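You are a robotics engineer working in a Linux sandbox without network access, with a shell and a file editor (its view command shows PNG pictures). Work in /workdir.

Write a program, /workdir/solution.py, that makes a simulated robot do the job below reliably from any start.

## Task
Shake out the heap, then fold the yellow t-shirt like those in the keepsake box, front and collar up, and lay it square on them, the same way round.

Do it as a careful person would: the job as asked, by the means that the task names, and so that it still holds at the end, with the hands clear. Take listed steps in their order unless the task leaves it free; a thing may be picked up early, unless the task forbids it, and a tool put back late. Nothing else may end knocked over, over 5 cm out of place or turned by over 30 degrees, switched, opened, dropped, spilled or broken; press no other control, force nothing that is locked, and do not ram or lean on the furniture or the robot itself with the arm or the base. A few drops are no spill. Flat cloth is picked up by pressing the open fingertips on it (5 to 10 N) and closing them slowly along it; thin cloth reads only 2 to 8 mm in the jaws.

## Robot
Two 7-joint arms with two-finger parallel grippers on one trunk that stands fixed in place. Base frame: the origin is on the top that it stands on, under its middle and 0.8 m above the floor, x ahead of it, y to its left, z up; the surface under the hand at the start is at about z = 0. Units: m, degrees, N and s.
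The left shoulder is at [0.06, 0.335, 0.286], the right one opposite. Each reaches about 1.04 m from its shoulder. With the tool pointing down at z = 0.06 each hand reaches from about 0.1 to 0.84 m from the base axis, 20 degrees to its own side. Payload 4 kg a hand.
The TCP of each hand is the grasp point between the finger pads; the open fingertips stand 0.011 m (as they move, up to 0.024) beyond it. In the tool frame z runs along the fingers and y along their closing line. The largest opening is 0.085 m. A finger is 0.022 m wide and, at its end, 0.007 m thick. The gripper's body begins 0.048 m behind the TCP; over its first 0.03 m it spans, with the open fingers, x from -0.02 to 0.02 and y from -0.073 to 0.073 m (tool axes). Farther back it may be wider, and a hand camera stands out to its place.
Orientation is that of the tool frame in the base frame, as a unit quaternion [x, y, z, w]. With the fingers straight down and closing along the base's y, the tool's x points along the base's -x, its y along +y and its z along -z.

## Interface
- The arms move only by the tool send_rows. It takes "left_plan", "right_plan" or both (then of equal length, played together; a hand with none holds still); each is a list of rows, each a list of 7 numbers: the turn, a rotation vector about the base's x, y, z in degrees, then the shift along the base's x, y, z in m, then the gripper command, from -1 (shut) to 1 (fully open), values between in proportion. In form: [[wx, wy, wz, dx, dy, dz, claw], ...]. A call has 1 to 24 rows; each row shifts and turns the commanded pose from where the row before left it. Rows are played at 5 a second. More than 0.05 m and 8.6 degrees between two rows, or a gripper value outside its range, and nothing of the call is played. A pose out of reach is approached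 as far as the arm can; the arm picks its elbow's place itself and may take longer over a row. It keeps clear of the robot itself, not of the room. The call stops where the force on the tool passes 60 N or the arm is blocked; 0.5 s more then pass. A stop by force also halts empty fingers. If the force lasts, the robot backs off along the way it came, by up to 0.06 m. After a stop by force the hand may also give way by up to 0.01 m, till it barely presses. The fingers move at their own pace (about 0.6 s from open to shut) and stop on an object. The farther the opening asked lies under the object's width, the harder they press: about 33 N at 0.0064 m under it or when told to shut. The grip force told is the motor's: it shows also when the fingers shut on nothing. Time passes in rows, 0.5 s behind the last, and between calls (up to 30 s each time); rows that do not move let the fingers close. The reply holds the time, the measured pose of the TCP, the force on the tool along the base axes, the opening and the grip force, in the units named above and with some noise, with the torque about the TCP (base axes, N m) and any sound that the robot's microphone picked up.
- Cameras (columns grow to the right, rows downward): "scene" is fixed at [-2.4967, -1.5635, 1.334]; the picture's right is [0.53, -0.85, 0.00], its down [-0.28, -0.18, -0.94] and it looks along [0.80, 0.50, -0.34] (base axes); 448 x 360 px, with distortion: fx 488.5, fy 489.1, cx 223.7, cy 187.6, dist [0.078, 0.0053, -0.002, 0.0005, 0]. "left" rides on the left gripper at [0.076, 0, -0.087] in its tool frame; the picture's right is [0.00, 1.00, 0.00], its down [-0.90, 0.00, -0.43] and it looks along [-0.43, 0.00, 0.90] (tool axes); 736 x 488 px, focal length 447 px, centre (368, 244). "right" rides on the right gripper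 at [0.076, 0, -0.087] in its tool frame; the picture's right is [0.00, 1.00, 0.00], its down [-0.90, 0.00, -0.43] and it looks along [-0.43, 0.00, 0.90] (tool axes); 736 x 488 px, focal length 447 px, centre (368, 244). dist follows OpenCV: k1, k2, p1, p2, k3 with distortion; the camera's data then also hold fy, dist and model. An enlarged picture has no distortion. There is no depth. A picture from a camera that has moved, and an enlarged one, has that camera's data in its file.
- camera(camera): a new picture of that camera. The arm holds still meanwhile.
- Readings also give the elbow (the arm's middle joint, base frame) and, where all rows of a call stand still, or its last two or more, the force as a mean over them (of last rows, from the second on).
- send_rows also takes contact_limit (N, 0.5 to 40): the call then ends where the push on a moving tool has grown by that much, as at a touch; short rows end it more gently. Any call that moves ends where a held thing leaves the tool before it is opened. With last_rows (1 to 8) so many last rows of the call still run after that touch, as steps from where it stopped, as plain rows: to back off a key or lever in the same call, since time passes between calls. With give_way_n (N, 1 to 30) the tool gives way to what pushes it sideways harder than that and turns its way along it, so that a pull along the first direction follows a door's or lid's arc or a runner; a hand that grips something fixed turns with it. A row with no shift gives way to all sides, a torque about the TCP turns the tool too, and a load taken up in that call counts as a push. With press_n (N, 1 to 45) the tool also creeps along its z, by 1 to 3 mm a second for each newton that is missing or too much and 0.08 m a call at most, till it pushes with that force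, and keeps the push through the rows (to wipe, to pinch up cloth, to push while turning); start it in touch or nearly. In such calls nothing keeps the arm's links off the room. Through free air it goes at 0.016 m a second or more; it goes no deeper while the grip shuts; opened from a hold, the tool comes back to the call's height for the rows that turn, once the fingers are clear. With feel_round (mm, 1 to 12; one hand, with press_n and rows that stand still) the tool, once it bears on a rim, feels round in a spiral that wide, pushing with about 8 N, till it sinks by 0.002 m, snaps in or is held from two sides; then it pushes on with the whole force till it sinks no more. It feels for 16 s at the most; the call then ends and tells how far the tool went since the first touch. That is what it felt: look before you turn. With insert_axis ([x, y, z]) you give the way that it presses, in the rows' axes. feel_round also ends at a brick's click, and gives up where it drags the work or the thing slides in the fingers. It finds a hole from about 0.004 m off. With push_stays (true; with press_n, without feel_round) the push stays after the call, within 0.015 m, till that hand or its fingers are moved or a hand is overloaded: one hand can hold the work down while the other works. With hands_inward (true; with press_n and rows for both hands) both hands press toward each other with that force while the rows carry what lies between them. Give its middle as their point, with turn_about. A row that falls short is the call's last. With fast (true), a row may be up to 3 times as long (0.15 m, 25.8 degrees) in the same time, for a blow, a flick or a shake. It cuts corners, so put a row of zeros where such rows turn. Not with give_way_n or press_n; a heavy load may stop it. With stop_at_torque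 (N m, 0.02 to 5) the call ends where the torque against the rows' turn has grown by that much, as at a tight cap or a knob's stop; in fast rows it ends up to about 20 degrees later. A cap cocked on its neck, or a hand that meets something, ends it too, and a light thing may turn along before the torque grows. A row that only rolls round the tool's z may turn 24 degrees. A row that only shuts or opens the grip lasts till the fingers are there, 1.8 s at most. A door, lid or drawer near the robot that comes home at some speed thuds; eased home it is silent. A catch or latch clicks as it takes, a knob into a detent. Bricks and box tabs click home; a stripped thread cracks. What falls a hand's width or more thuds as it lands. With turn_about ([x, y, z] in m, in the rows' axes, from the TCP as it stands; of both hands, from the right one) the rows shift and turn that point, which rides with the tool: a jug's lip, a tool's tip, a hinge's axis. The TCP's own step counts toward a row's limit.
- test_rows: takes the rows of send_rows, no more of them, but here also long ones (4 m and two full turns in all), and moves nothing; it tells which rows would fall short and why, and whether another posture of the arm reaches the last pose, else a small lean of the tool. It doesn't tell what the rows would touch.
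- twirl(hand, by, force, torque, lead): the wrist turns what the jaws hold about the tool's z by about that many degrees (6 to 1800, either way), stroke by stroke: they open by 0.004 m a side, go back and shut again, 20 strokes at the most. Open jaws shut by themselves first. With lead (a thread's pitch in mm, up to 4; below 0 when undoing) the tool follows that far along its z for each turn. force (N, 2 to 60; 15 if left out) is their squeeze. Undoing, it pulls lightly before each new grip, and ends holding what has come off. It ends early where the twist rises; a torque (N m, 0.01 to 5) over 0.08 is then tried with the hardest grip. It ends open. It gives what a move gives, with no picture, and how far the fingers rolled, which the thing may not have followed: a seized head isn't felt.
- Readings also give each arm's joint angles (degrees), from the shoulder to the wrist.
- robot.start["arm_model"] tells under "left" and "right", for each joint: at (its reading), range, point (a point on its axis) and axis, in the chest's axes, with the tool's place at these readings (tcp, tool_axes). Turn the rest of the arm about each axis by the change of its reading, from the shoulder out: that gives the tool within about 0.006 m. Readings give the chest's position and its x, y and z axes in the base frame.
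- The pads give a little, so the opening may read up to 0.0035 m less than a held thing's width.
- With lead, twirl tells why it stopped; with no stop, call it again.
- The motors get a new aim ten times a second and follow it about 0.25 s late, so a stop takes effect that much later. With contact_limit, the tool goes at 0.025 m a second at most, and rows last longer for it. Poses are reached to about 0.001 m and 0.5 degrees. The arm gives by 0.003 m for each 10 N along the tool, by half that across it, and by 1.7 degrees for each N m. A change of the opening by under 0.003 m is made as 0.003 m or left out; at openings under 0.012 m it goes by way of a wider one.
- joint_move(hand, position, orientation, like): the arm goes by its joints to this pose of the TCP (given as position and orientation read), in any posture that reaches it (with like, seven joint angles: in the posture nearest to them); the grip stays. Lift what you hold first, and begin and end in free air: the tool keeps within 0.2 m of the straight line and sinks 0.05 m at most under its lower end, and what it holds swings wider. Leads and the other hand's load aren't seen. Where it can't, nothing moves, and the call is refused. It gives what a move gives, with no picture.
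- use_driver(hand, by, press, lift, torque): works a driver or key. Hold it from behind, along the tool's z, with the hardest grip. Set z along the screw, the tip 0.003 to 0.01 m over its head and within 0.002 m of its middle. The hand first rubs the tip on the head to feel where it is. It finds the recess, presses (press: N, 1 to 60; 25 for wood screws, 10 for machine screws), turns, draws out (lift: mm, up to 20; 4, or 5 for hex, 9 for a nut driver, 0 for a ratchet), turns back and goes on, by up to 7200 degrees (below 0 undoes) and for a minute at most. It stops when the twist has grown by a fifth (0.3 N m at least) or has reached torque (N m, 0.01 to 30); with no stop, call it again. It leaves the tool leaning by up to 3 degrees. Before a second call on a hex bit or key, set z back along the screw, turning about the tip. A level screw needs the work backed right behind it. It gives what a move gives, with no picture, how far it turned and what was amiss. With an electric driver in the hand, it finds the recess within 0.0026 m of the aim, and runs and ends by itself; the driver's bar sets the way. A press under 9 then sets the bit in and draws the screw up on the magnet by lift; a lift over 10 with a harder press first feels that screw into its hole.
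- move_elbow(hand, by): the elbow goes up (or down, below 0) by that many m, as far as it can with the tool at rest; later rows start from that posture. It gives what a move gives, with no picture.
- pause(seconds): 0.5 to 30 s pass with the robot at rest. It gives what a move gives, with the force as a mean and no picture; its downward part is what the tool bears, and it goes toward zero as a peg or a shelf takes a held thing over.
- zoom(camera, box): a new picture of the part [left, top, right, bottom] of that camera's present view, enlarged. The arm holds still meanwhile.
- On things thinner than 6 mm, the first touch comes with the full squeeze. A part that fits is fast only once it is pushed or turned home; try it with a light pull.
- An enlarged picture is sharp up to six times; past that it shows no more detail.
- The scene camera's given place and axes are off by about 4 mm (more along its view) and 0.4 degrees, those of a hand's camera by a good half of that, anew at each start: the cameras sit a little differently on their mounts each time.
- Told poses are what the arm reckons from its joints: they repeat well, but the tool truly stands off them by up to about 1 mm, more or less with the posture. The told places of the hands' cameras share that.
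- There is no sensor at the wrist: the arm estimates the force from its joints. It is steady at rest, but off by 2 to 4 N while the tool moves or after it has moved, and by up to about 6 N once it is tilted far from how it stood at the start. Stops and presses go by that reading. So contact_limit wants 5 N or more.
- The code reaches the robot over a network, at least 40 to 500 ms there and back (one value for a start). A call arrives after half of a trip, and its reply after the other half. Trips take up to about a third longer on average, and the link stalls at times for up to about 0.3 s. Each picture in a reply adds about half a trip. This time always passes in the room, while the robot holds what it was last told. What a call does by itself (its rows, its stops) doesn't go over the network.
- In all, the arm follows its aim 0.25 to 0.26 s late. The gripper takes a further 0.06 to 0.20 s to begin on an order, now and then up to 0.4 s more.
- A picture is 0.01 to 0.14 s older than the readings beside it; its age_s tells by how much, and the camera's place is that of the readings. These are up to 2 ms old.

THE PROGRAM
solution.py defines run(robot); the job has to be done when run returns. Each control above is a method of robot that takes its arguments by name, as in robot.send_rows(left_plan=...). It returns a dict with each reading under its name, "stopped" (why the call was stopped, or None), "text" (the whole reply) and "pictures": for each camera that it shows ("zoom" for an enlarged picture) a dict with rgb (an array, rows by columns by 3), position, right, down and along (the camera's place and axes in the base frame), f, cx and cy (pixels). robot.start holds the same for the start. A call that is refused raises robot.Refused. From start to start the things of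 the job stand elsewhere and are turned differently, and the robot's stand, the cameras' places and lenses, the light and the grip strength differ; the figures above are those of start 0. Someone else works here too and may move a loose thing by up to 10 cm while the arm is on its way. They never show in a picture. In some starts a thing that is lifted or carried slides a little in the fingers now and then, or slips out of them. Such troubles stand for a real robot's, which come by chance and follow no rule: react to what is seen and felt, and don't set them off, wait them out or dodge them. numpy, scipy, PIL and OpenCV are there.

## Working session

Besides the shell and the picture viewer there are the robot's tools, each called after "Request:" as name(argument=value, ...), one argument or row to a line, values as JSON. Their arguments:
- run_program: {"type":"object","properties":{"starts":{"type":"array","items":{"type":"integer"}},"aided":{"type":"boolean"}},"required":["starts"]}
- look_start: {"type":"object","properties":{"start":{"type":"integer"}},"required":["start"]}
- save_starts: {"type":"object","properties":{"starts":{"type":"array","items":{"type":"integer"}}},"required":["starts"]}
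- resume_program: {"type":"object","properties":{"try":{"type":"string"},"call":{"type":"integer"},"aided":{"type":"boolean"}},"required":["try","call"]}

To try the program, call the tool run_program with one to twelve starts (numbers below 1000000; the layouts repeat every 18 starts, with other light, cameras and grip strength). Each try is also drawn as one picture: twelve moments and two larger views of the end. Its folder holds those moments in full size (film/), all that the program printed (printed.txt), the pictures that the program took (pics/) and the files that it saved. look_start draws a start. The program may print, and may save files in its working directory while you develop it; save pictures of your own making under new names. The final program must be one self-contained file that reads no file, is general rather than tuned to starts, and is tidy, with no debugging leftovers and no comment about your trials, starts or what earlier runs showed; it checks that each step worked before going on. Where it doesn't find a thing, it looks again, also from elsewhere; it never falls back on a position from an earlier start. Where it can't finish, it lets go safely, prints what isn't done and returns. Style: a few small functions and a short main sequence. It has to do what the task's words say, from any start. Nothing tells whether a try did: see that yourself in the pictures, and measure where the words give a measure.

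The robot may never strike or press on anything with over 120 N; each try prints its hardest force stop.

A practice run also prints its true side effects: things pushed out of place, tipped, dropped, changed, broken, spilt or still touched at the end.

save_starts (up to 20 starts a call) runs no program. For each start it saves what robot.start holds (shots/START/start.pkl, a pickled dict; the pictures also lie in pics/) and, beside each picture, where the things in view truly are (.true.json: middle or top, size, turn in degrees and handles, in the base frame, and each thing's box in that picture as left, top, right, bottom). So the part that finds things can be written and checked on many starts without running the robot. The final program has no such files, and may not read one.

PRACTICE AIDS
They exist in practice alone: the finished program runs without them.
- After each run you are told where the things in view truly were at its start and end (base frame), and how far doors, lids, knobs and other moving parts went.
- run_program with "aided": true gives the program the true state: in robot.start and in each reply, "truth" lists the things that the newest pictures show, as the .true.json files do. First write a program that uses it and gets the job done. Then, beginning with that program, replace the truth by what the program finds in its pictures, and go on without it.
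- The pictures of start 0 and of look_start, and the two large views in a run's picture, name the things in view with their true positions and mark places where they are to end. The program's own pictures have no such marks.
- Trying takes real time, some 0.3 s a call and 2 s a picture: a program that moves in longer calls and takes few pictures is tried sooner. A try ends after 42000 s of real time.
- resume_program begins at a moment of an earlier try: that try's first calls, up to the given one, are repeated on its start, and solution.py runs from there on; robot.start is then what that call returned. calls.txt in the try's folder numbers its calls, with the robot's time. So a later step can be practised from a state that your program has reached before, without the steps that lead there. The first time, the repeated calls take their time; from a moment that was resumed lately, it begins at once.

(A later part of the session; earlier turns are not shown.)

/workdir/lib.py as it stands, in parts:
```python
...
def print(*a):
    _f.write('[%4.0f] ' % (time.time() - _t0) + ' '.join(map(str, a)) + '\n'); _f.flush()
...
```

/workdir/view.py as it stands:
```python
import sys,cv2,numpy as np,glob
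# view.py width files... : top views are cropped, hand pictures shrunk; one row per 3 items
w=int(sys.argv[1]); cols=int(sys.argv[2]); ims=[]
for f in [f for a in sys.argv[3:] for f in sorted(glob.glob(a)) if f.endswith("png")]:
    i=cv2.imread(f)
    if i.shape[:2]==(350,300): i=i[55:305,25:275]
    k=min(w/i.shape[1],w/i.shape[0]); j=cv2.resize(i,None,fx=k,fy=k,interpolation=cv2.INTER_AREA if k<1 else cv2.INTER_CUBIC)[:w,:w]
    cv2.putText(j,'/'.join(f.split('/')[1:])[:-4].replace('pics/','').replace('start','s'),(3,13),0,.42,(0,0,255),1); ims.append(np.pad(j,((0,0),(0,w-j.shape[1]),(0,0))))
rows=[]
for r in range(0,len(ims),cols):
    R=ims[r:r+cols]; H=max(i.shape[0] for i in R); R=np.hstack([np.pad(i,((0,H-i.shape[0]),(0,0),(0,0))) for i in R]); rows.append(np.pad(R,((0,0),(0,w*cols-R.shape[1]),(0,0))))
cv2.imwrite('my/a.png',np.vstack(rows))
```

View /workdir/my/a.png

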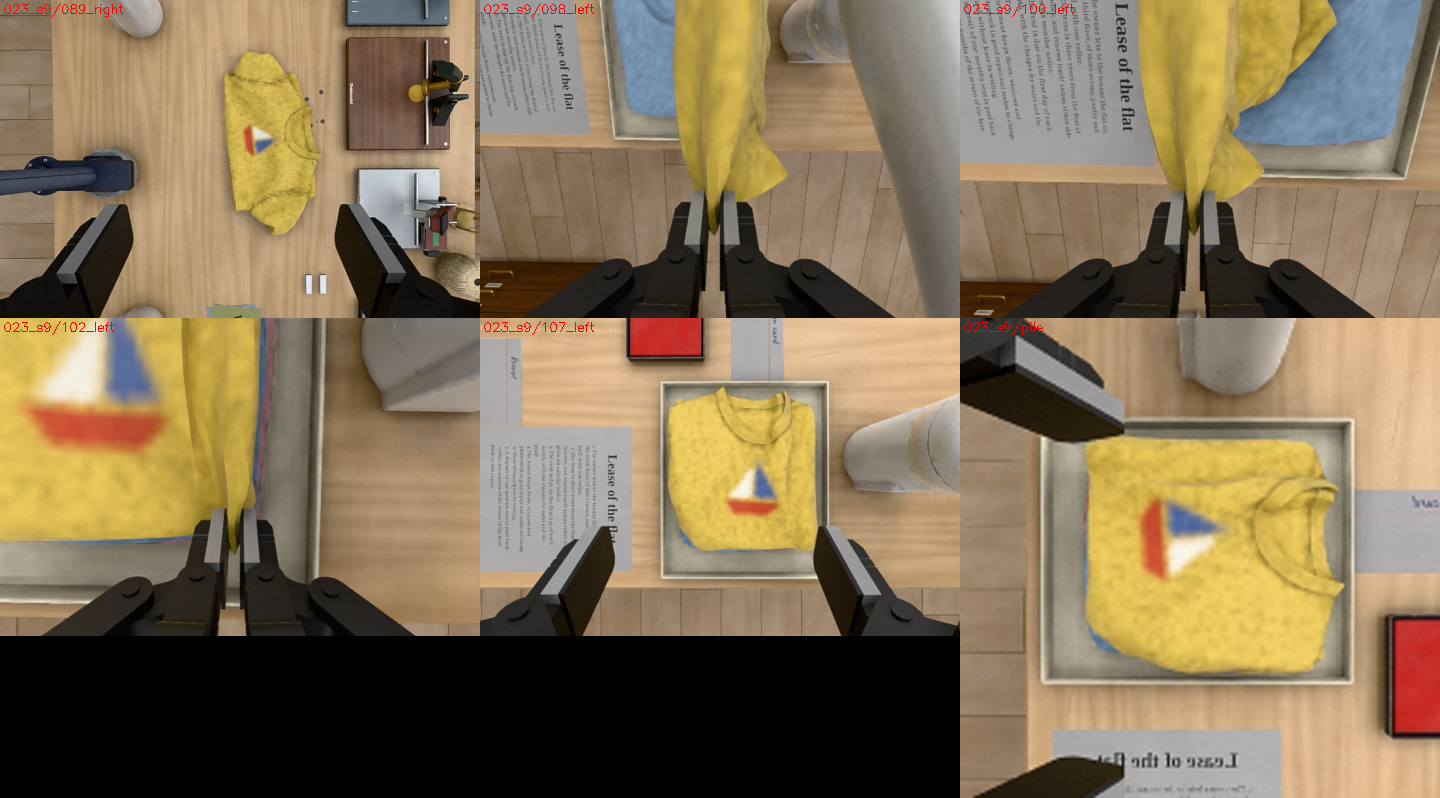

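```bash
cd /workdir && for r in 008_start9 008_start15 008_start2 008_start8; do echo == $r; grep -E "TRUTH|tip |pair|level|sleeves|hem " runs/$r/log.txt | cut -c1-260; ls runs/$r runs/$r/pics | grep png | tr '\n' ' '; done; grep TRUTH runs/019_start9/log.txt runs/018_start9/log.txt runs/009_start9/log.txt
```

```text
== 008_start9
[   5] TRUTH centre=[0.079, 0.144, 0.023] top_z=0.06 own_corners=[[0.162, 0.183, 0.002], [0.08, 0.224, 0.015], [0.006, 0.217, 0.011], [0.136, 0.052, 0.001]] lies_open=0.24 neck=[-0.033, 0.153, 0.015]
[ 220] TRUTH centre=[0.315, -0.009, 0.464] top_z=0.583 own_corners=[[0.328, 0.055, 0.426], [0.268, -0.031, 0.398], [0.333, -0.063, 0.3], [0.351, 0.031, 0.415]] lies_open=0.12 neck=[0.3, -0.004, 0.382]
[ 220] tip [ 0.321 -0.071  0.302] length 0.2750126721182936
[ 253] at tip t 27.2 +1:[0.302 0.031 0.475][-75 16 -58] F[-0.6 1.6 -0.9] gap0.0084 q[13, -18, 0, 118, -61, 61, 84] -1:[ 0.32 -0.075 0.228][90 -1 90] F[-0.9 2.7 2.7] gap0.0851 q[-51, 76, -56, 138, -68, 33, 175]
[ 412] TRUTH centre=[0.322, 0.059, 0.429] top_z=0.659 own_corners=[[0.281, 0.055, 0.222], [0.24, 0.055, 0.377], [0.3, 0.028, 0.628], [0.345, 0.026, 0.241]] lies_open=0.12 neck=[0.254, 0.032, 0.465]
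[ 412] tip [0.29  0.075 0.238] length 0.40507405918256206
[ 427] at tip t 41.1 +1:[0.289 0.08 0.227][-90 -9 -81] F[-1.5 2.7 -3.4] gap0.0851 q[-32, 49, -27, 140, -71, 61, 172] -1:[0.299 0.03 0.622][75 15 58] F[0.2 0.9 3.9] gap0.0031 q[-110, 16, -152, 88, -28, 57, 40]
[ 485] level t 46.3 +1:[0.26 0.222 0.36 ][-60  0 -50] F[ 0.8 2.7 -1.6] gap0.0025 q[-49, -5, -14, 123, -40, 96, 104] -1:[ 0.26 -0.163 0.36 ][60 0 50] F[-0.2 1.6 3.6] gap0.0031 q[-107, 30, -117, 125, -26, 61, 60]
[ 553] TRUTH centre=[0.343, 0.054, 0.009] top_z=0.048 own_corners=[[0.376, 0.244, 0.001], [0.235, 0.08, 0.02], [0.392, -0.182, 0.002], [0.238, 0.192, 0.001]] lies_open=0.52 neck=[0.249, -0.037, 0.002]
[ 554] pair [array([0.222, 0.21 ]), array([ 0.384, -0.189])] variant 1
[ 681] sleeves t 75.6 +1:[0.28 0.234 0.42 ][-90  0 -35] F[-0.4 0.2 -0.7] gap0.0028 q[2, -12, 17, 106, -30, 95, 104] -1:[ 0.28 -0.174 0.419][90 0 35] F[-1.1 0.8 3.2] gap0.0031 q[-110, 23, -129, 106, -16, 77, 73]
[ 684] TRUTH centre=[0.282, 0.024, 0.311] top_z=0.431 own_corners=[[0.271, 0.161, 0.133], [0.314, -0.12, 0.159], [0.28, -0.166, 0.399], [0.279, 0.205, 0.403]] lies_open=0.21 neck=[0.25, 0.021, 0.313]
[ 740] TRUTH centre=[0.294, 0.024, 0.011] top_z=0.041 own_corners=[[0.168, 0.157, 0.002], [0.167, -0.124, 0.002], [0.39, -0.183, 0.001], [0.37, 0.217, 0.012]] lies_open=0.59 neck=[0.279, 0.02, 0.01]
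[ 740] TRUTH centre=[0.294, 0.024, 0.011] top_z=0.041 own_corners=[[0.168, 0.157, 0.002], [0.167, -0.124, 0.002], [0.39, -0.183, 0.001], [0.37, 0.217, 0.012]] lies_open=0.59 neck=[0.279, 0.02, 0.01]
[ 877] hem t 105.2 +1:[0.27 0.162 0.417][-90  0 -25] F[ 0.4 1.1 -0.9] gap0.0048 q[64, -20, 34, 104, -10, 80, 60] -1:[ 0.268 -0.101 0.417][90 0 25] F[-0.1 0.8 1.9] gap0.0048 q[-41, -18, -44, 100, -37, 92, 87]
[ 881] TRUTH centre=[0.273, 0.043, 0.247] top_z=0.418 own_corners=[[0.27, 0.162, 0.385], [0.267, -0.102, 0.389], [0.255, -0.121, 0.109], [0.276, 0.199, 0.171]] lies_open=0.15 neck=[0.255, 0.066, 0.072]
[ 956] TRUTH centre=[0.294, 0.041, 0.01] top_z=0.047 own_corners=[[0.417, 0.169, 0.005], [0.42, -0.106, 0.01], [0.175, -0.115, 0.001], [0.251, 0.197, 0.001]] lies_open=0.62 neck=[0.239, 0.072, 0.002]
film.png top117_3.png top56_1.png top87_2.png 000_left.png 000_right.png 000_scene.png 012_right.png 014_right.png 023_left.png 025_left.png 035_right.png 044_left.png 045_right.png 051_right.png 057_left.png 061_left.png 062_right.png 068_right.png == 008_start15
[  31] TRUTH centre=[-0.042, 0.176, 0.023] top_z=0.06 own_corners=[[0.04, 0.215, 0.002], [-0.041, 0.256, 0.015], [-0.116, 0.249, 0.011], [0.016, 0.085, 0.001]] lies_open=0.24 neck=[-0.154, 0.184, 0.015]
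[ 257] TRUTH centre=[0.313, -0.007, 0.464] top_z=0.584 own_corners=[[0.328, 0.054, 0.425], [0.31, -0.036, 0.398], [0.301, -0.067, 0.3], [0.374, 0.036, 0.416]] lies_open=0.14 neck=[0.323, 0.002, 0.38]
[ 257] tip [ 0.288 -0.061  0.304] length 0.26998408653839046
[ 292] at tip t 64.0 +1:[0.301 0.031 0.474][-74 16 -58] F[-0.3 -2.4 2.3] gap0.008 q[24, 1, -144, 105, 64, 59, -89] -1:[ 0.288 -0.065 0.229][90 0 90] F[ 1.6 -1.1 -2.9] gap0.0853 q[51, -87, -102, 123, 27, 22, -124]
[ 431] TRUTH centre=[0.32, 0.057, 0.432] top_z=0.661 own_corners=[[0.269, 0.07, 0.227], [0.256, 0.079, 0.376], [0.3, 0.027, 0.631], [0.326, 0.009, 0.246]] lies_open=0.12 neck=[0.26, 0.067, 0.47]
[ 431] tip [0.289 0.073 0.249] length 0.39374267046605155
[ 444] at tip t 77.3 +1:[0.289 0.076 0.228][-90  0 -90] F[-1.6 -2.6 1.8] gap0.0853 q[40, -65, -131, 123, 70, 50, -164] -1:[0.301 0.029 0.611][75 16 58] F[ 1.4 -1. -1.6] gap0.0036 q[48, -4, -104, 78, 42, 62, -55]
[ 532] level t 86.5 +1:[0.26 0.217 0.36 ][-60  0 -50] F[ 0.5 -1.1 0.4] gap0.0027 q[49, -11, -143, 108, 43, 80, -86] -1:[ 0.26 -0.156 0.36 ][60 0 50] F[-0.5 -2.1 -2.4] gap0.0036 q[61, -13, -116, 110, 42, 68, -76]
[ 610] TRUTH centre=[0.302, 0.052, 0.008] top_z=0.044 own_corners=[[0.33, 0.245, 0.005], [0.188, 0.073, 0.018], [0.349, -0.182, 0.002], [0.209, 0.184, 0.001]] lies_open=0.54 neck=[0.21, -0.045, 0.002]
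[ 610] pair [array([0.18 , 0.203]), array([ 0.336, -0.188])] variant 1
[ 776] sleeves t 118.5 +1:[0.281 0.228 0.419][-90  0 -35] F[-0.5 -0.6 1.8] gap0.0044 q[70, -37, -73, 90, -7, 80, -55] -1:[ 0.28 -0.169 0.42 ][90 0 35] F[ 1. -0.4 -1. ] gap0.0044 q[51, -8, -120, 91, 28, 81, -85]
[ 780] TRUTH centre=[0.281, 0.027, 0.317] top_z=0.434 own_corners=[[0.27, 0.169, 0.14], [0.291, -0.116, 0.165], [0.281, -0.162, 0.4], [0.28, 0.204, 0.412]] lies_open=0.19 neck=[0.243, 0.014, 0.315]
[ 849] TRUTH centre=[0.255, 0.027, 0.01] top_z=0.038 own_corners=[[0.135, 0.156, 0.001], [0.123, -0.109, 0.002], [0.338, -0.185, 0.003], [0.332, 0.209, 0.017]] lies_open=0.6 neck=[0.235, 0.016, 0.013]
[ 849] TRUTH centre=[0.255, 0.027, 0.01] top_z=0.038 own_corners=[[0.135, 0.156, 0.001], [0.123, -0.109, 0.002], [0.338, -0.185, 0.003], [0.332, 0.209, 0.017]] lies_open=0.6 neck=[0.235, 0.016, 0.013]
[1000] hem t 149.9 +1:[0.27 0.153 0.418][-90  0 -25] F[-1.  0.2 0.4] gap0.0048 q[56, -25, -80, 87, -6, 80, -49] -1:[ 0.269 -0.095 0.418][90 0 25] F[ 1.4 0.5 -0.7] gap0.004 q[19, -7, -134, 86, 17, 78, -64]
[1004] TRUTH centre=[0.276, 0.044, 0.246] top_z=0.417 own_corners=[[0.271, 0.157, 0.387], [0.262, -0.109, 0.39], [0.276, -0.113, 0.107], [0.306, 0.173, 0.154]] lies_open=0.14 neck=[0.243, 0.066, 0.072]
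[1071] TRUTH centre=[0.25, 0.043, 0.012] top_z=0.047 own_corners=[[0.374, 0.157, 0.007], [0.369, -0.11, 0.008], [0.151, -0.106, 0.001], [0.183, 0.173, 0.014]] lies_open=0.56 neck=[0.169, 0.072, 0.002]
film.png top131_2.png top161_3.png top96_1.png 000_left.png 000_right.png 000_scene.png 023_left.png 026_left.png 034_right.png 036_right.png 046_left.png 054_right.png 055_left.png 060_left.png 066_right.png 069_right.png 070_left.png 075_left.png == 008_start2
[  35] TRUTH centre=[0.03, 0.184, 0.023] top_z=0.06 own_corners=[[0.116, 0.215, 0.002], [0.039, 0.264, 0.015], [-0.036, 0.264, 0.011], [0.078, 0.088, 0.001]] lies_open=0.24 neck=[-0.08, 0.204, 0.015]
[ 321] TRUTH centre=[0.308, -0.015, 0.453] top_z=0.571 own_corners=[[0.356, -0.0, 0.44], [0.274, 0.046, 0.38], [0.291, -0.069, 0.274], [0.383, -0.021, 0.421]] lies_open=0.13 neck=[0.309, -0.002, 0.366]
[ 321] tip [ 0.289 -0.067  0.278] length 0.2938218522788347
[ 355] at tip t 70.9 +1:[0.3  0.031 0.498][-75 16 -58] F[-0.8 1.3 1.4] gap0.0076 q[24, 2, -144, 101, 62, 62, -85] -1:[ 0.289 -0.07  0.228][90 0 90] F[ 4. -0.6 -0.8] gap0.0853 q[52, -87, -103, 122, 27, 23, -123]
[ 521] TRUTH centre=[0.322, 0.034, 0.436] top_z=0.665 own_corners=[[0.295, 0.042, 0.221], [0.368, 0.113, 0.379], [0.297, 0.023, 0.63], [0.302, -0.013, 0.26]] lies_open=0.12 neck=[0.258, 0.031, 0.491]
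[ 521] tip [0.301 0.049 0.234] length 0.40576336168940347
[ 548] at tip t 87.1 +1:[0.3  0.052 0.228][-90  0 -90] F[-1.8 0.9 0.5] gap0.0853 q[35, -64, -132, 121, 74, 50, -166] -1:[0.3  0.03 0.625][75 15 58] F[ 2.4 -0.1 -1.9] gap0.0024 q[47, -6, -102, 75, 38, 62, -51]
[ 614] level t 93.1 +1:[0.26 0.223 0.36 ][-60  0 -50] F[-1. -0.3 -0.7] gap0.0027 q[47, -11, -146, 107, 43, 81, -86] -1:[ 0.26 -0.163 0.36 ][60 0 50] F[ 0.3 0.9 -1.5] gap0.0024 q[62, -14, -116, 110, 41, 69, -76]
[ 686] TRUTH centre=[0.308, 0.039, 0.01] top_z=0.041 own_corners=[[0.336, 0.245, 0.002], [0.375, 0.125, 0.002], [0.34, -0.185, 0.012], [0.195, 0.147, 0.001]] lies_open=0.5 neck=[0.232, -0.078, 0.002]
[ 686] pair [array([0.177, 0.164]), array([ 0.364, -0.199])] variant 0
[ 869] sleeves t 128.9 +1:[0.28 0.221 0.419][-90  0 -35] F[-1.5 0.7 0.4] gap0.0041 q[67, -39, -70, 90, -11, 80, -50] -1:[ 0.28 -0.159 0.421][90 0 35] F[ 0.9 1.3 -2. ] gap0.0016 q[47, -8, -123, 91, 28, 80, -85]
[ 882] TRUTH centre=[0.287, 0.026, 0.324] top_z=0.447 own_corners=[[0.269, 0.177, 0.154], [0.309, -0.1, 0.151], [0.275, -0.138, 0.414], [0.279, 0.199, 0.406]] lies_open=0.2 neck=[0.261, -0.002, 0.332]
[ 958] TRUTH centre=[0.269, 0.026, 0.009] top_z=0.037 own_corners=[[0.102, 0.181, 0.002], [0.147, -0.093, 0.002], [0.409, -0.133, 0.023], [0.335, 0.2, 0.012]] lies_open=0.63 neck=[0.262, -0.003, 0.007]
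[ 958] TRUTH centre=[0.269, 0.026, 0.009] top_z=0.037 own_corners=[[0.102, 0.181, 0.002], [0.147, -0.093, 0.002], [0.409, -0.133, 0.023], [0.335, 0.2, 0.012]] lies_open=0.63 neck=[0.262, -0.003, 0.007]
[1109] hem t 164.1 +1:[0.269 0.16 0.418][-90  0 -25] F[-1.6 -0.  0.1] gap0.0043 q[56, -28, -77, 87, -10, 81, -45] -1:[ 0.27 -0.1  0.418][90 0 25] F[ 1.6 0.7 -2.2] gap0.0049 q[14, -6, -141, 86, 19, 79, -67]
[1120] TRUTH centre=[0.274, 0.005, 0.247] top_z=0.411 own_corners=[[0.267, 0.165, 0.387], [0.269, -0.102, 0.384], [0.294, -0.112, 0.14], [0.257, 0.157, 0.117]] lies_open=0.14 neck=[0.246, -0.039, 0.078]
[1187] TRUTH centre=[0.246, 0.005, 0.012] top_z=0.046 own_corners=[[0.369, 0.166, 0.009], [0.362, -0.101, 0.006], [0.168, -0.113, 0.001], [0.149, 0.155, 0.001]] lies_open=0.58 neck=[0.157, -0.04, 0.002]
film.png top103_1.png top142_2.png top177_3.png 000_left.png 000_right.png 000_scene.png 024_left.png 027_left.png 035_right.png 037_right.png 047_left.png 056_right.png 057_left.png 062_left.png 068_right.png 071_right.png 072_left.png 077_left.png == 008_start8
[   5] TRUTH centre=[0.123, 0.156, 0.023] top_z=0.06 own_corners=[[0.211, 0.179, 0.002], [0.138, 0.235, 0.015], [0.063, 0.241, 0.011], [0.163, 0.056, 0.001]] lies_open=0.24 neck=[0.014, 0.184, 0.015]
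[ 243] TRUTH centre=[0.312, -0.017, 0.46] top_z=0.576 own_corners=[[0.341, 0.006, 0.44], [0.256, 0.023, 0.387], [0.338, -0.069, 0.284], [0.377, -0.009, 0.426]] lies_open=0.13 neck=[0.302, -0.001, 0.38]
[ 243] tip [ 0.328 -0.07   0.287] length 0.2888725523409963
[ 274] at tip t 28.3 +1:[0.3  0.031 0.489][-74 16 -58] F[-2.8 -0.3 0.7] gap0.0087 q[8, -19, -3, 116, -61, 64, 83] -1:[ 0.328 -0.074 0.228][90 0 90] F[-1.9 4. -1.4] gap0.0851 q[-50, 75, -55, 137, -69, 35, 176]
[ 432] TRUTH centre=[0.32, 0.053, 0.436] top_z=0.665 own_corners=[[0.295, 0.055, 0.228], [0.285, 0.011, 0.38], [0.298, 0.025, 0.63], [0.336, -0.003, 0.253]] lies_open=0.11 neck=[0.279, 0.025, 0.467]
[ 432] tip [0.303 0.082 0.245] length 0.3988454223181096
[ 450] at tip t 42.7 +1:[0.303 0.086 0.228][-90 -4 -87] F[-4.7 -1.3 0.9] gap0.0851 q[-47, 65, -46, 139, -68, 44, 175] -1:[0.299 0.03 0.615][75 15 58] F[-0.2 1.9 -1. ] gap0.0028 q[-109, 16, -151, 90, -28, 55, 41]
[ 542] level t 52.2 +1:[0.26 0.22 0.36][-60  0 -50] F[-2.3 -0.5 -1.3] gap0.0028 q[-92, -8, -51, 122, -41, 101, 109] -1:[ 0.26 -0.16  0.361][60 0 50] F[-1.5 2.8 -0.7] gap0.0028 q[-107, 29, -117, 125, -26, 61, 60]
[ 605] TRUTH centre=[0.342, 0.049, 0.009] top_z=0.041 own_corners=[[0.377, 0.247, 0.002], [0.229, 0.07, 0.013], [0.391, -0.183, 0.002], [0.223, 0.186, 0.001]] lies_open=0.55 neck=[0.252, -0.047, 0.002]
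[ 606] pair [array([0.216, 0.202]), array([ 0.389, -0.192])] variant 0
[ 767] sleeves t 86.8 +1:[0.279 0.233 0.419][-90  0 -35] F[-1.5 -0.4 -0.6] gap0.0037 q[-28, -11, -6, 105, -33, 99, 111] -1:[ 0.28 -0.173 0.419][90 0 35] F[0. 3.2 0.8] gap0.0037 q[-111, 22, -130, 106, -16, 77, 73]
[ 774] TRUTH centre=[0.285, 0.049, 0.345] top_z=0.436 own_corners=[[0.336, 0.192, 0.185], [0.247, 0.118, 0.37], [0.279, -0.164, 0.397], [0.279, 0.218, 0.412]] lies_open=0.27 neck=[0.21, 0.015, 0.332]
[ 845] TRUTH centre=[0.332, 0.049, 0.012] top_z=0.038 own_corners=[[0.21, 0.2, 0.013], [0.328, 0.119, 0.027], [0.378, -0.191, 0.001], [0.371, 0.225, 0.012]] lies_open=0.39 neck=[0.277, 0.017, 0.017]
[ 845] TRUTH centre=[0.332, 0.049, 0.012] top_z=0.038 own_corners=[[0.21, 0.2, 0.013], [0.328, 0.119, 0.027], [0.378, -0.191, 0.001], [0.371, 0.225, 0.012]] lies_open=0.39 neck=[0.277, 0.017, 0.017]
[ 978] hem t 118.7 +1:[0.269 0.093 0.416][-90 -1 -25] F[-0.9 -0.5 0.3] gap0.0039 q[10, -11, -13, 101, -26, 81, 70] -1:[ 0.268 -0.033 0.413][90 1 25] F[0.2 1.9 0.3] gap0.0028 q[-41, -15, -58, 97, -37, 84, 74]
[ 985] TRUTH centre=[0.277, 0.03, 0.269] top_z=0.405 own_corners=[[0.266, 0.073, 0.393], [0.239, 0.17, 0.169], [0.275, -0.044, 0.082], [0.293, 0.055, 0.331]] lies_open=0.14 neck=[0.284, -0.076, 0.316]
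[1063] TRUTH centre=[0.315, 0.028, 0.014] top_z=0.045 own_corners=[[0.433, 0.085, 0.031], [0.211, 0.187, 0.002], [0.203, -0.058, 0.005], [0.376, 0.06, 0.007]] lies_open=0.5 neck=[0.362, -0.086, 0.002]
film.png top130_3.png top61_1.png top99_2.png 000_left.png 000_right.png 000_scene.png 012_right.png 015_right.png 023_left.png 025_left.png 035_right.png 044_left.png 045_right.png 051_right.png 058_left.png 062_left.png 063_right.png 068_right.png runs/019_start9/log.txt:[ 464] TRUTH centre=[0.324, 0.064, 0.013] top_z=0.04 own_corners=[[0.417, 0.087, 0.002], [0.414, 0.068, 0.002], [0.335, 0.102, 0.01], [0.319, 0.026, 0.001]] lies_open=0.26 neck=[0.421, 0.076, 0.018]
runs/018_start9/log.txt:[ 255] TRUTH centre=[0.324, 0.066, 0.01] top_z=0.031 own_corners=[[0.381, 0.207, 0.002], [0.401, -0.049, 0.002], [0.349, -0.123, 0.001], [0.305, 0.216, 0.001]] lies_open=0.48 neck=[0.417, 0.079, 0.007]
runs/009_start9/log.txt:[ 608] TRUTH centre=[0.294, 0.024, 0.011] top_z=0.041 own_corners=[[0.168, 0.157, 0.002], [0.167, -0.124, 0.002], [0.39, -0.183, 0.001], [0.37, 0.217, 0.012]] lies_open=0.59 neck=[0.279, 0.02, 0.01]
runs/009_start9/log.txt:[ 690] TRUTH centre=[0.318, 0.058, 0.235] top_z=0.385 own_corners=[[0.273, 0.164, 0.341], [0.29, -0.085, 0.368], [0.3, -0.108, 0.103], [0.284, 0.201, 0.145]] lies_open=0.2 neck=[0.313, 0.076, 0.063]
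runs/009_start9/log.txt:[ 781] TRUTH centre=[0.28, 0.062, 0.005] top_z=0.036 own_corners=[[0.114, 0.17, 0.001], [0.119, -0.081, 0.002], [0.366, -0.114, 0.001], [0.334, 0.201, 0.001]] lies_open=0.87 neck=[0.456, 0.077, 0.002]
```

```bash
cd /workdir && python3 view.py 330 4 'runs/008_start*/top*.png'
```

```text
(no output)
```

View /workdir/my/a.png

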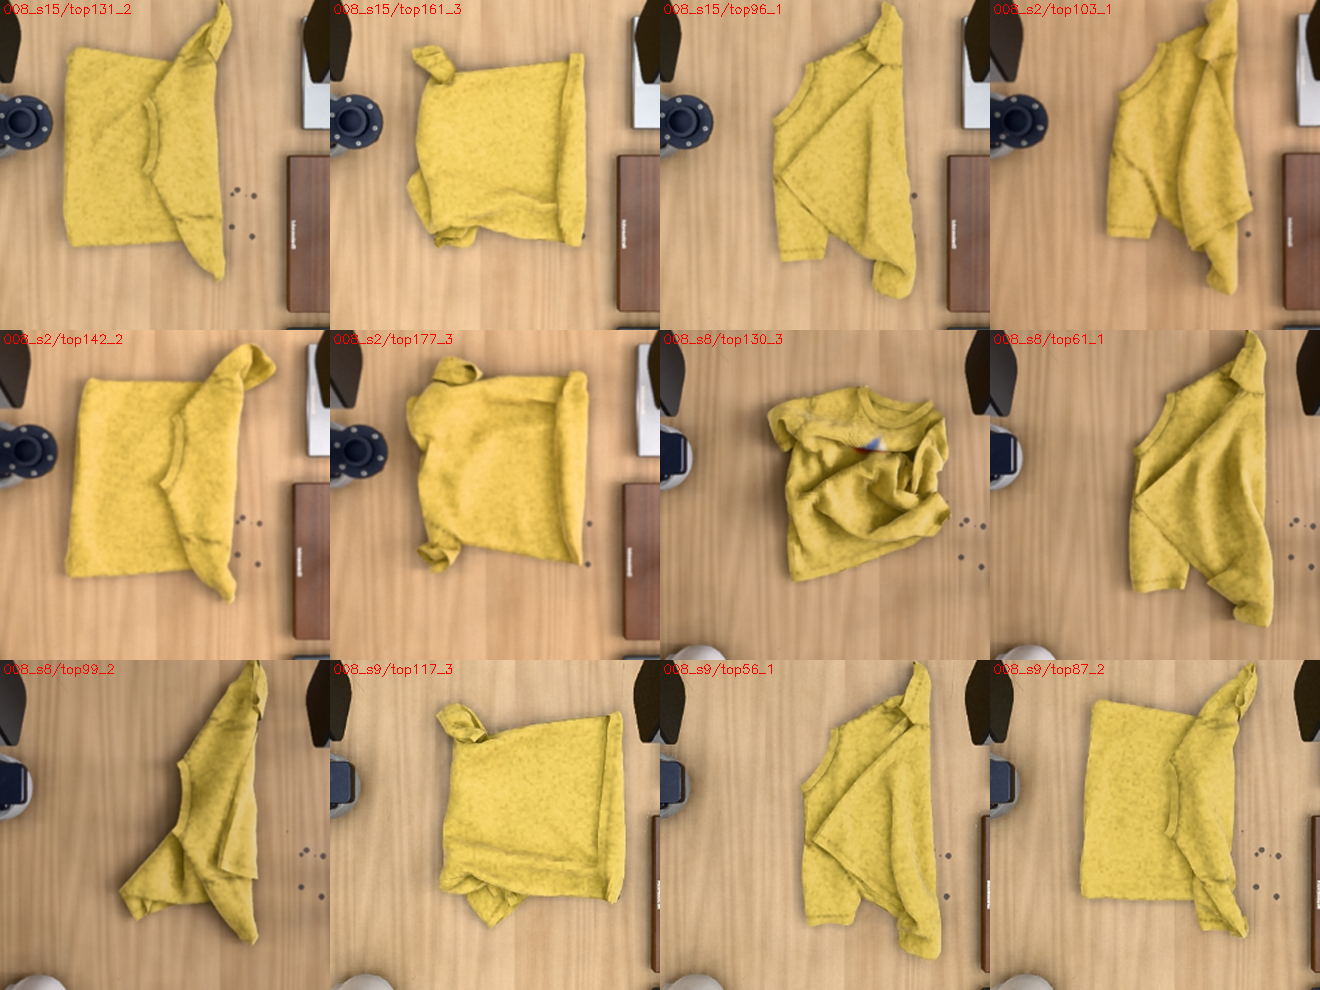

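```bash
cd /workdir && ls runs/009_start9 runs/009_start9/pics runs/00[2-6]*/pics | tr '\n' ' ' ; python3 - <<'E'
import cv2,numpy as np,glob
for s in range(18):
    o=[]
    for c in ('left','right'):
        i=cv2.imread(glob.glob(f'shots/{s}/pics/*{c}.png')[0]); h=cv2.cvtColor(cv2.GaussianBlur(i,(0,0),2).astype(np.float32)/255,cv2.COLOR_BGR2HSV)
        m=(h[...,0]>15)&(h[...,0]<50)&(h[...,1]>.15)&(h[...,2]>.3)
        o.append((round(m.mean(),2),np.round(np.median(h[m],0),2).tolist()))
    print(s,o)
E
```

```text
runs/002_start1/pics: 000_left.json 000_left.png 000_right.json 000_right.png 000_scene.json 000_scene.png  runs/003_start8/pics: 000_left.json 000_left.png 000_right.json 000_right.png 000_scene.json 000_scene.png 001_zoom.json 001_zoom.png 003_right.json 003_right.png 004_left.json 004_left.png 005_zoom.json 005_zoom.png  runs/004_start8/pics: 000_left.json 000_left.png 000_right.json 000_right.png 000_scene.json 000_scene.png 002_right.json 002_right.png 008_right.json 008_right.png 010_scene.json 010_scene.png 012_scene.json 012_scene.png  runs/005_start13/pics: 000_left.json 000_left.png 000_right.json 000_right.png 000_scene.json 000_scene.png 010_scene.json 010_scene.png 012_scene.json 012_scene.png 015_scene.json 015_scene.png 021_right.json 021_right.png 022_scene.json 022_scene.png  runs/005_start14/pics: 000_left.json 000_left.png 000_right.json 000_right.png 000_scene.json 000_scene.png 017_scene.json 017_scene.png 038_scene.json 038_scene.png  runs/005_start15/pics: 000_left.json 000_left.png 000_right.json 000_right.png 000_scene.json 000_scene.png 017_scene.json 017_scene.png 038_scene.json 038_scene.png  runs/006_start13/pics: 000_left.json 000_left.png 000_right.json 000_right.png 000_scene.json 000_scene.png 011_scene.json 011_scene.png 013_scene.json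 013_scene.png 016_scene.json 016_scene.png 022_right.json 022_right.png 023_scene.json 023_scene.png  runs/006_start8/pics: 000_left.json 000_left.png 000_right.json 000_right.png 000_scene.json 000_scene.png 013_scene.json 013_scene.png 017_left.json 017_left.png 027_right.json 027_right.png 028_scene.json 028_scene.png  runs/006_start9/pics: 000_left.json 000_left.png 000_right.json 000_right.png 000_scene.json 000_scene.png 013_scene.json 013_scene.png 017_left.json 017_left.png 026_right.json 026_right.png 027_scene.json 027_scene.png  runs/009_start9: calls.txt film film.png log.txt pics printed.txt solution.py top113_1.png  runs/009_start9/pics: 056_left.json 056_left.png 060_left.json 060_left.png 064_left.json 064_left.png 068_right.json 068_right.png 0 [(np.float64(0.51), [29.139999389648438, 0.30000001192092896, 0.8199999928474426]), (np.float64(0.7), [30.0, 0.33000001311302185, 0.7799999713897705])]
1 [(np.float64(0.77), [35.119998931884766, 0.27000001072883606, 0.5699999928474426]), (np.float64(0.8), [27.690000534057617, 0.30000001192092896, 0.6299999952316284])]
2 [(np.float64(0.84), [26.940000534057617, 0.33000001311302185, 0.5600000023841858]), (np.float64(0.83), [27.639999389648438, 0.33000001311302185, 0.6800000071525574])]
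3 [(np.float64(0.7), [32.0, 0.20000000298023224, 0.6299999952316284]), (np.float64(0.67), [34.7400016784668, 0.1899999976158142, 0.7200000286102295])]
4 [(np.float64(0.58), [34.5, 0.3700000047683716, 0.7699999809265137]), (np.float64(0.69), [33.040000915527344, 0.3199999928474426, 0.8299999833106995])]
5 [(np.float64(0.53), [30.0, 0.33000001311302185, 0.6899999976158142]), (np.float64(0.71), [30.0, 0.4000000059604645, 0.6600000262260437])]
6 [(np.float64(0.58), [29.030000686645508, 0.4399999976158142, 0.6399999856948853]), (np.float64(0.3), [32.209999084472656, 0.38999998569488525, 0.8700000047683716])]
7 [(np.float64(0.88), [29.469999313354492, 0.3799999952316284, 0.6100000143051147]), (np.float64(0.84), [30.549999237060547, 0.3499999940395355, 0.6499999761581421])]
8 [(np.float64(0.47), [31.639999389648438, 0.4000000059604645, 0.5299999713897705]), (np.float64(0.65), [30.420000076293945, 0.38999998569488525, 0.7200000286102295])]
9 [(np.float64(0.52), [32.06999969482422, 0.3700000047683716, 0.7099999785423279]), (np.float64(0.74), [32.650001525878906, 0.3700000047683716, 0.75])]
10 [(np.float64(0.38), [33.22999954223633, 0.4699999988079071, 0.5299999713897705]), (np.float64(0.7), [34.290000915527344, 0.4300000071525574, 0.8199999928474426])]
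11 [(np.float64(0.8), [26.670000076293945, 0.25999999046325684, 0.5400000214576721]), (np.float64(0.81), [25.709999084472656, 0.28999999165534973, 0.6800000071525574])]
12 [(np.float64(0.63), [34.439998626708984, 0.46000000834465027, 0.8399999737739563]), (np.float64(0.74), [31.8700008392334, 0.4099999964237213, 0.8199999928474426])]
13 [(np.float64(0.5), [34.93000030517578, 0.4099999964237213, 0.5199999809265137]), (np.float64(0.74), [33.630001068115234, 0.4000000059604645, 0.8700000047683716])]
14 [(np.float64(0.84), [29.299999237060547, 0.3499999940395355, 0.5899999737739563]), (np.float64(0.83), [28.889999389648438, 0.38999998569488525, 0.5400000214576721])]
15 [(np.float64(0.84), [30.0, 0.28999999165534973, 0.5400000214576721]), (np.float64(0.87), [25.139999389648438, 0.4000000059604645, 0.6800000071525574])]
16 [(np.float64(0.49), [36.91999816894531, 0.3199999928474426, 0.75]), (np.float64(0.68), [38.439998626708984, 0.30000001192092896, 0.8700000047683716])]
17 [(np.float64(0.54), [33.189998626708984, 0.3700000047683716, 0.7300000190734863]), (np.float64(0.76), [33.849998474121094, 0.3799999952316284, 0.8399999737739563])]
```

```bash
cd /workdir && python3 view.py 360 4 shots/1/pics/*left.png shots/1/pics/*right.png shots/1/pics/*scene.png shots/15/pics/*scene.png shots/10/pics/*left.png shots/10/pics/*right.png shots/4/pics/*left.png shots/4/pics/*right.png runs/009_start9/top*.png runs/018_start9/top*.png runs/019_start9/top*.png
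```

```text
(no output)
```

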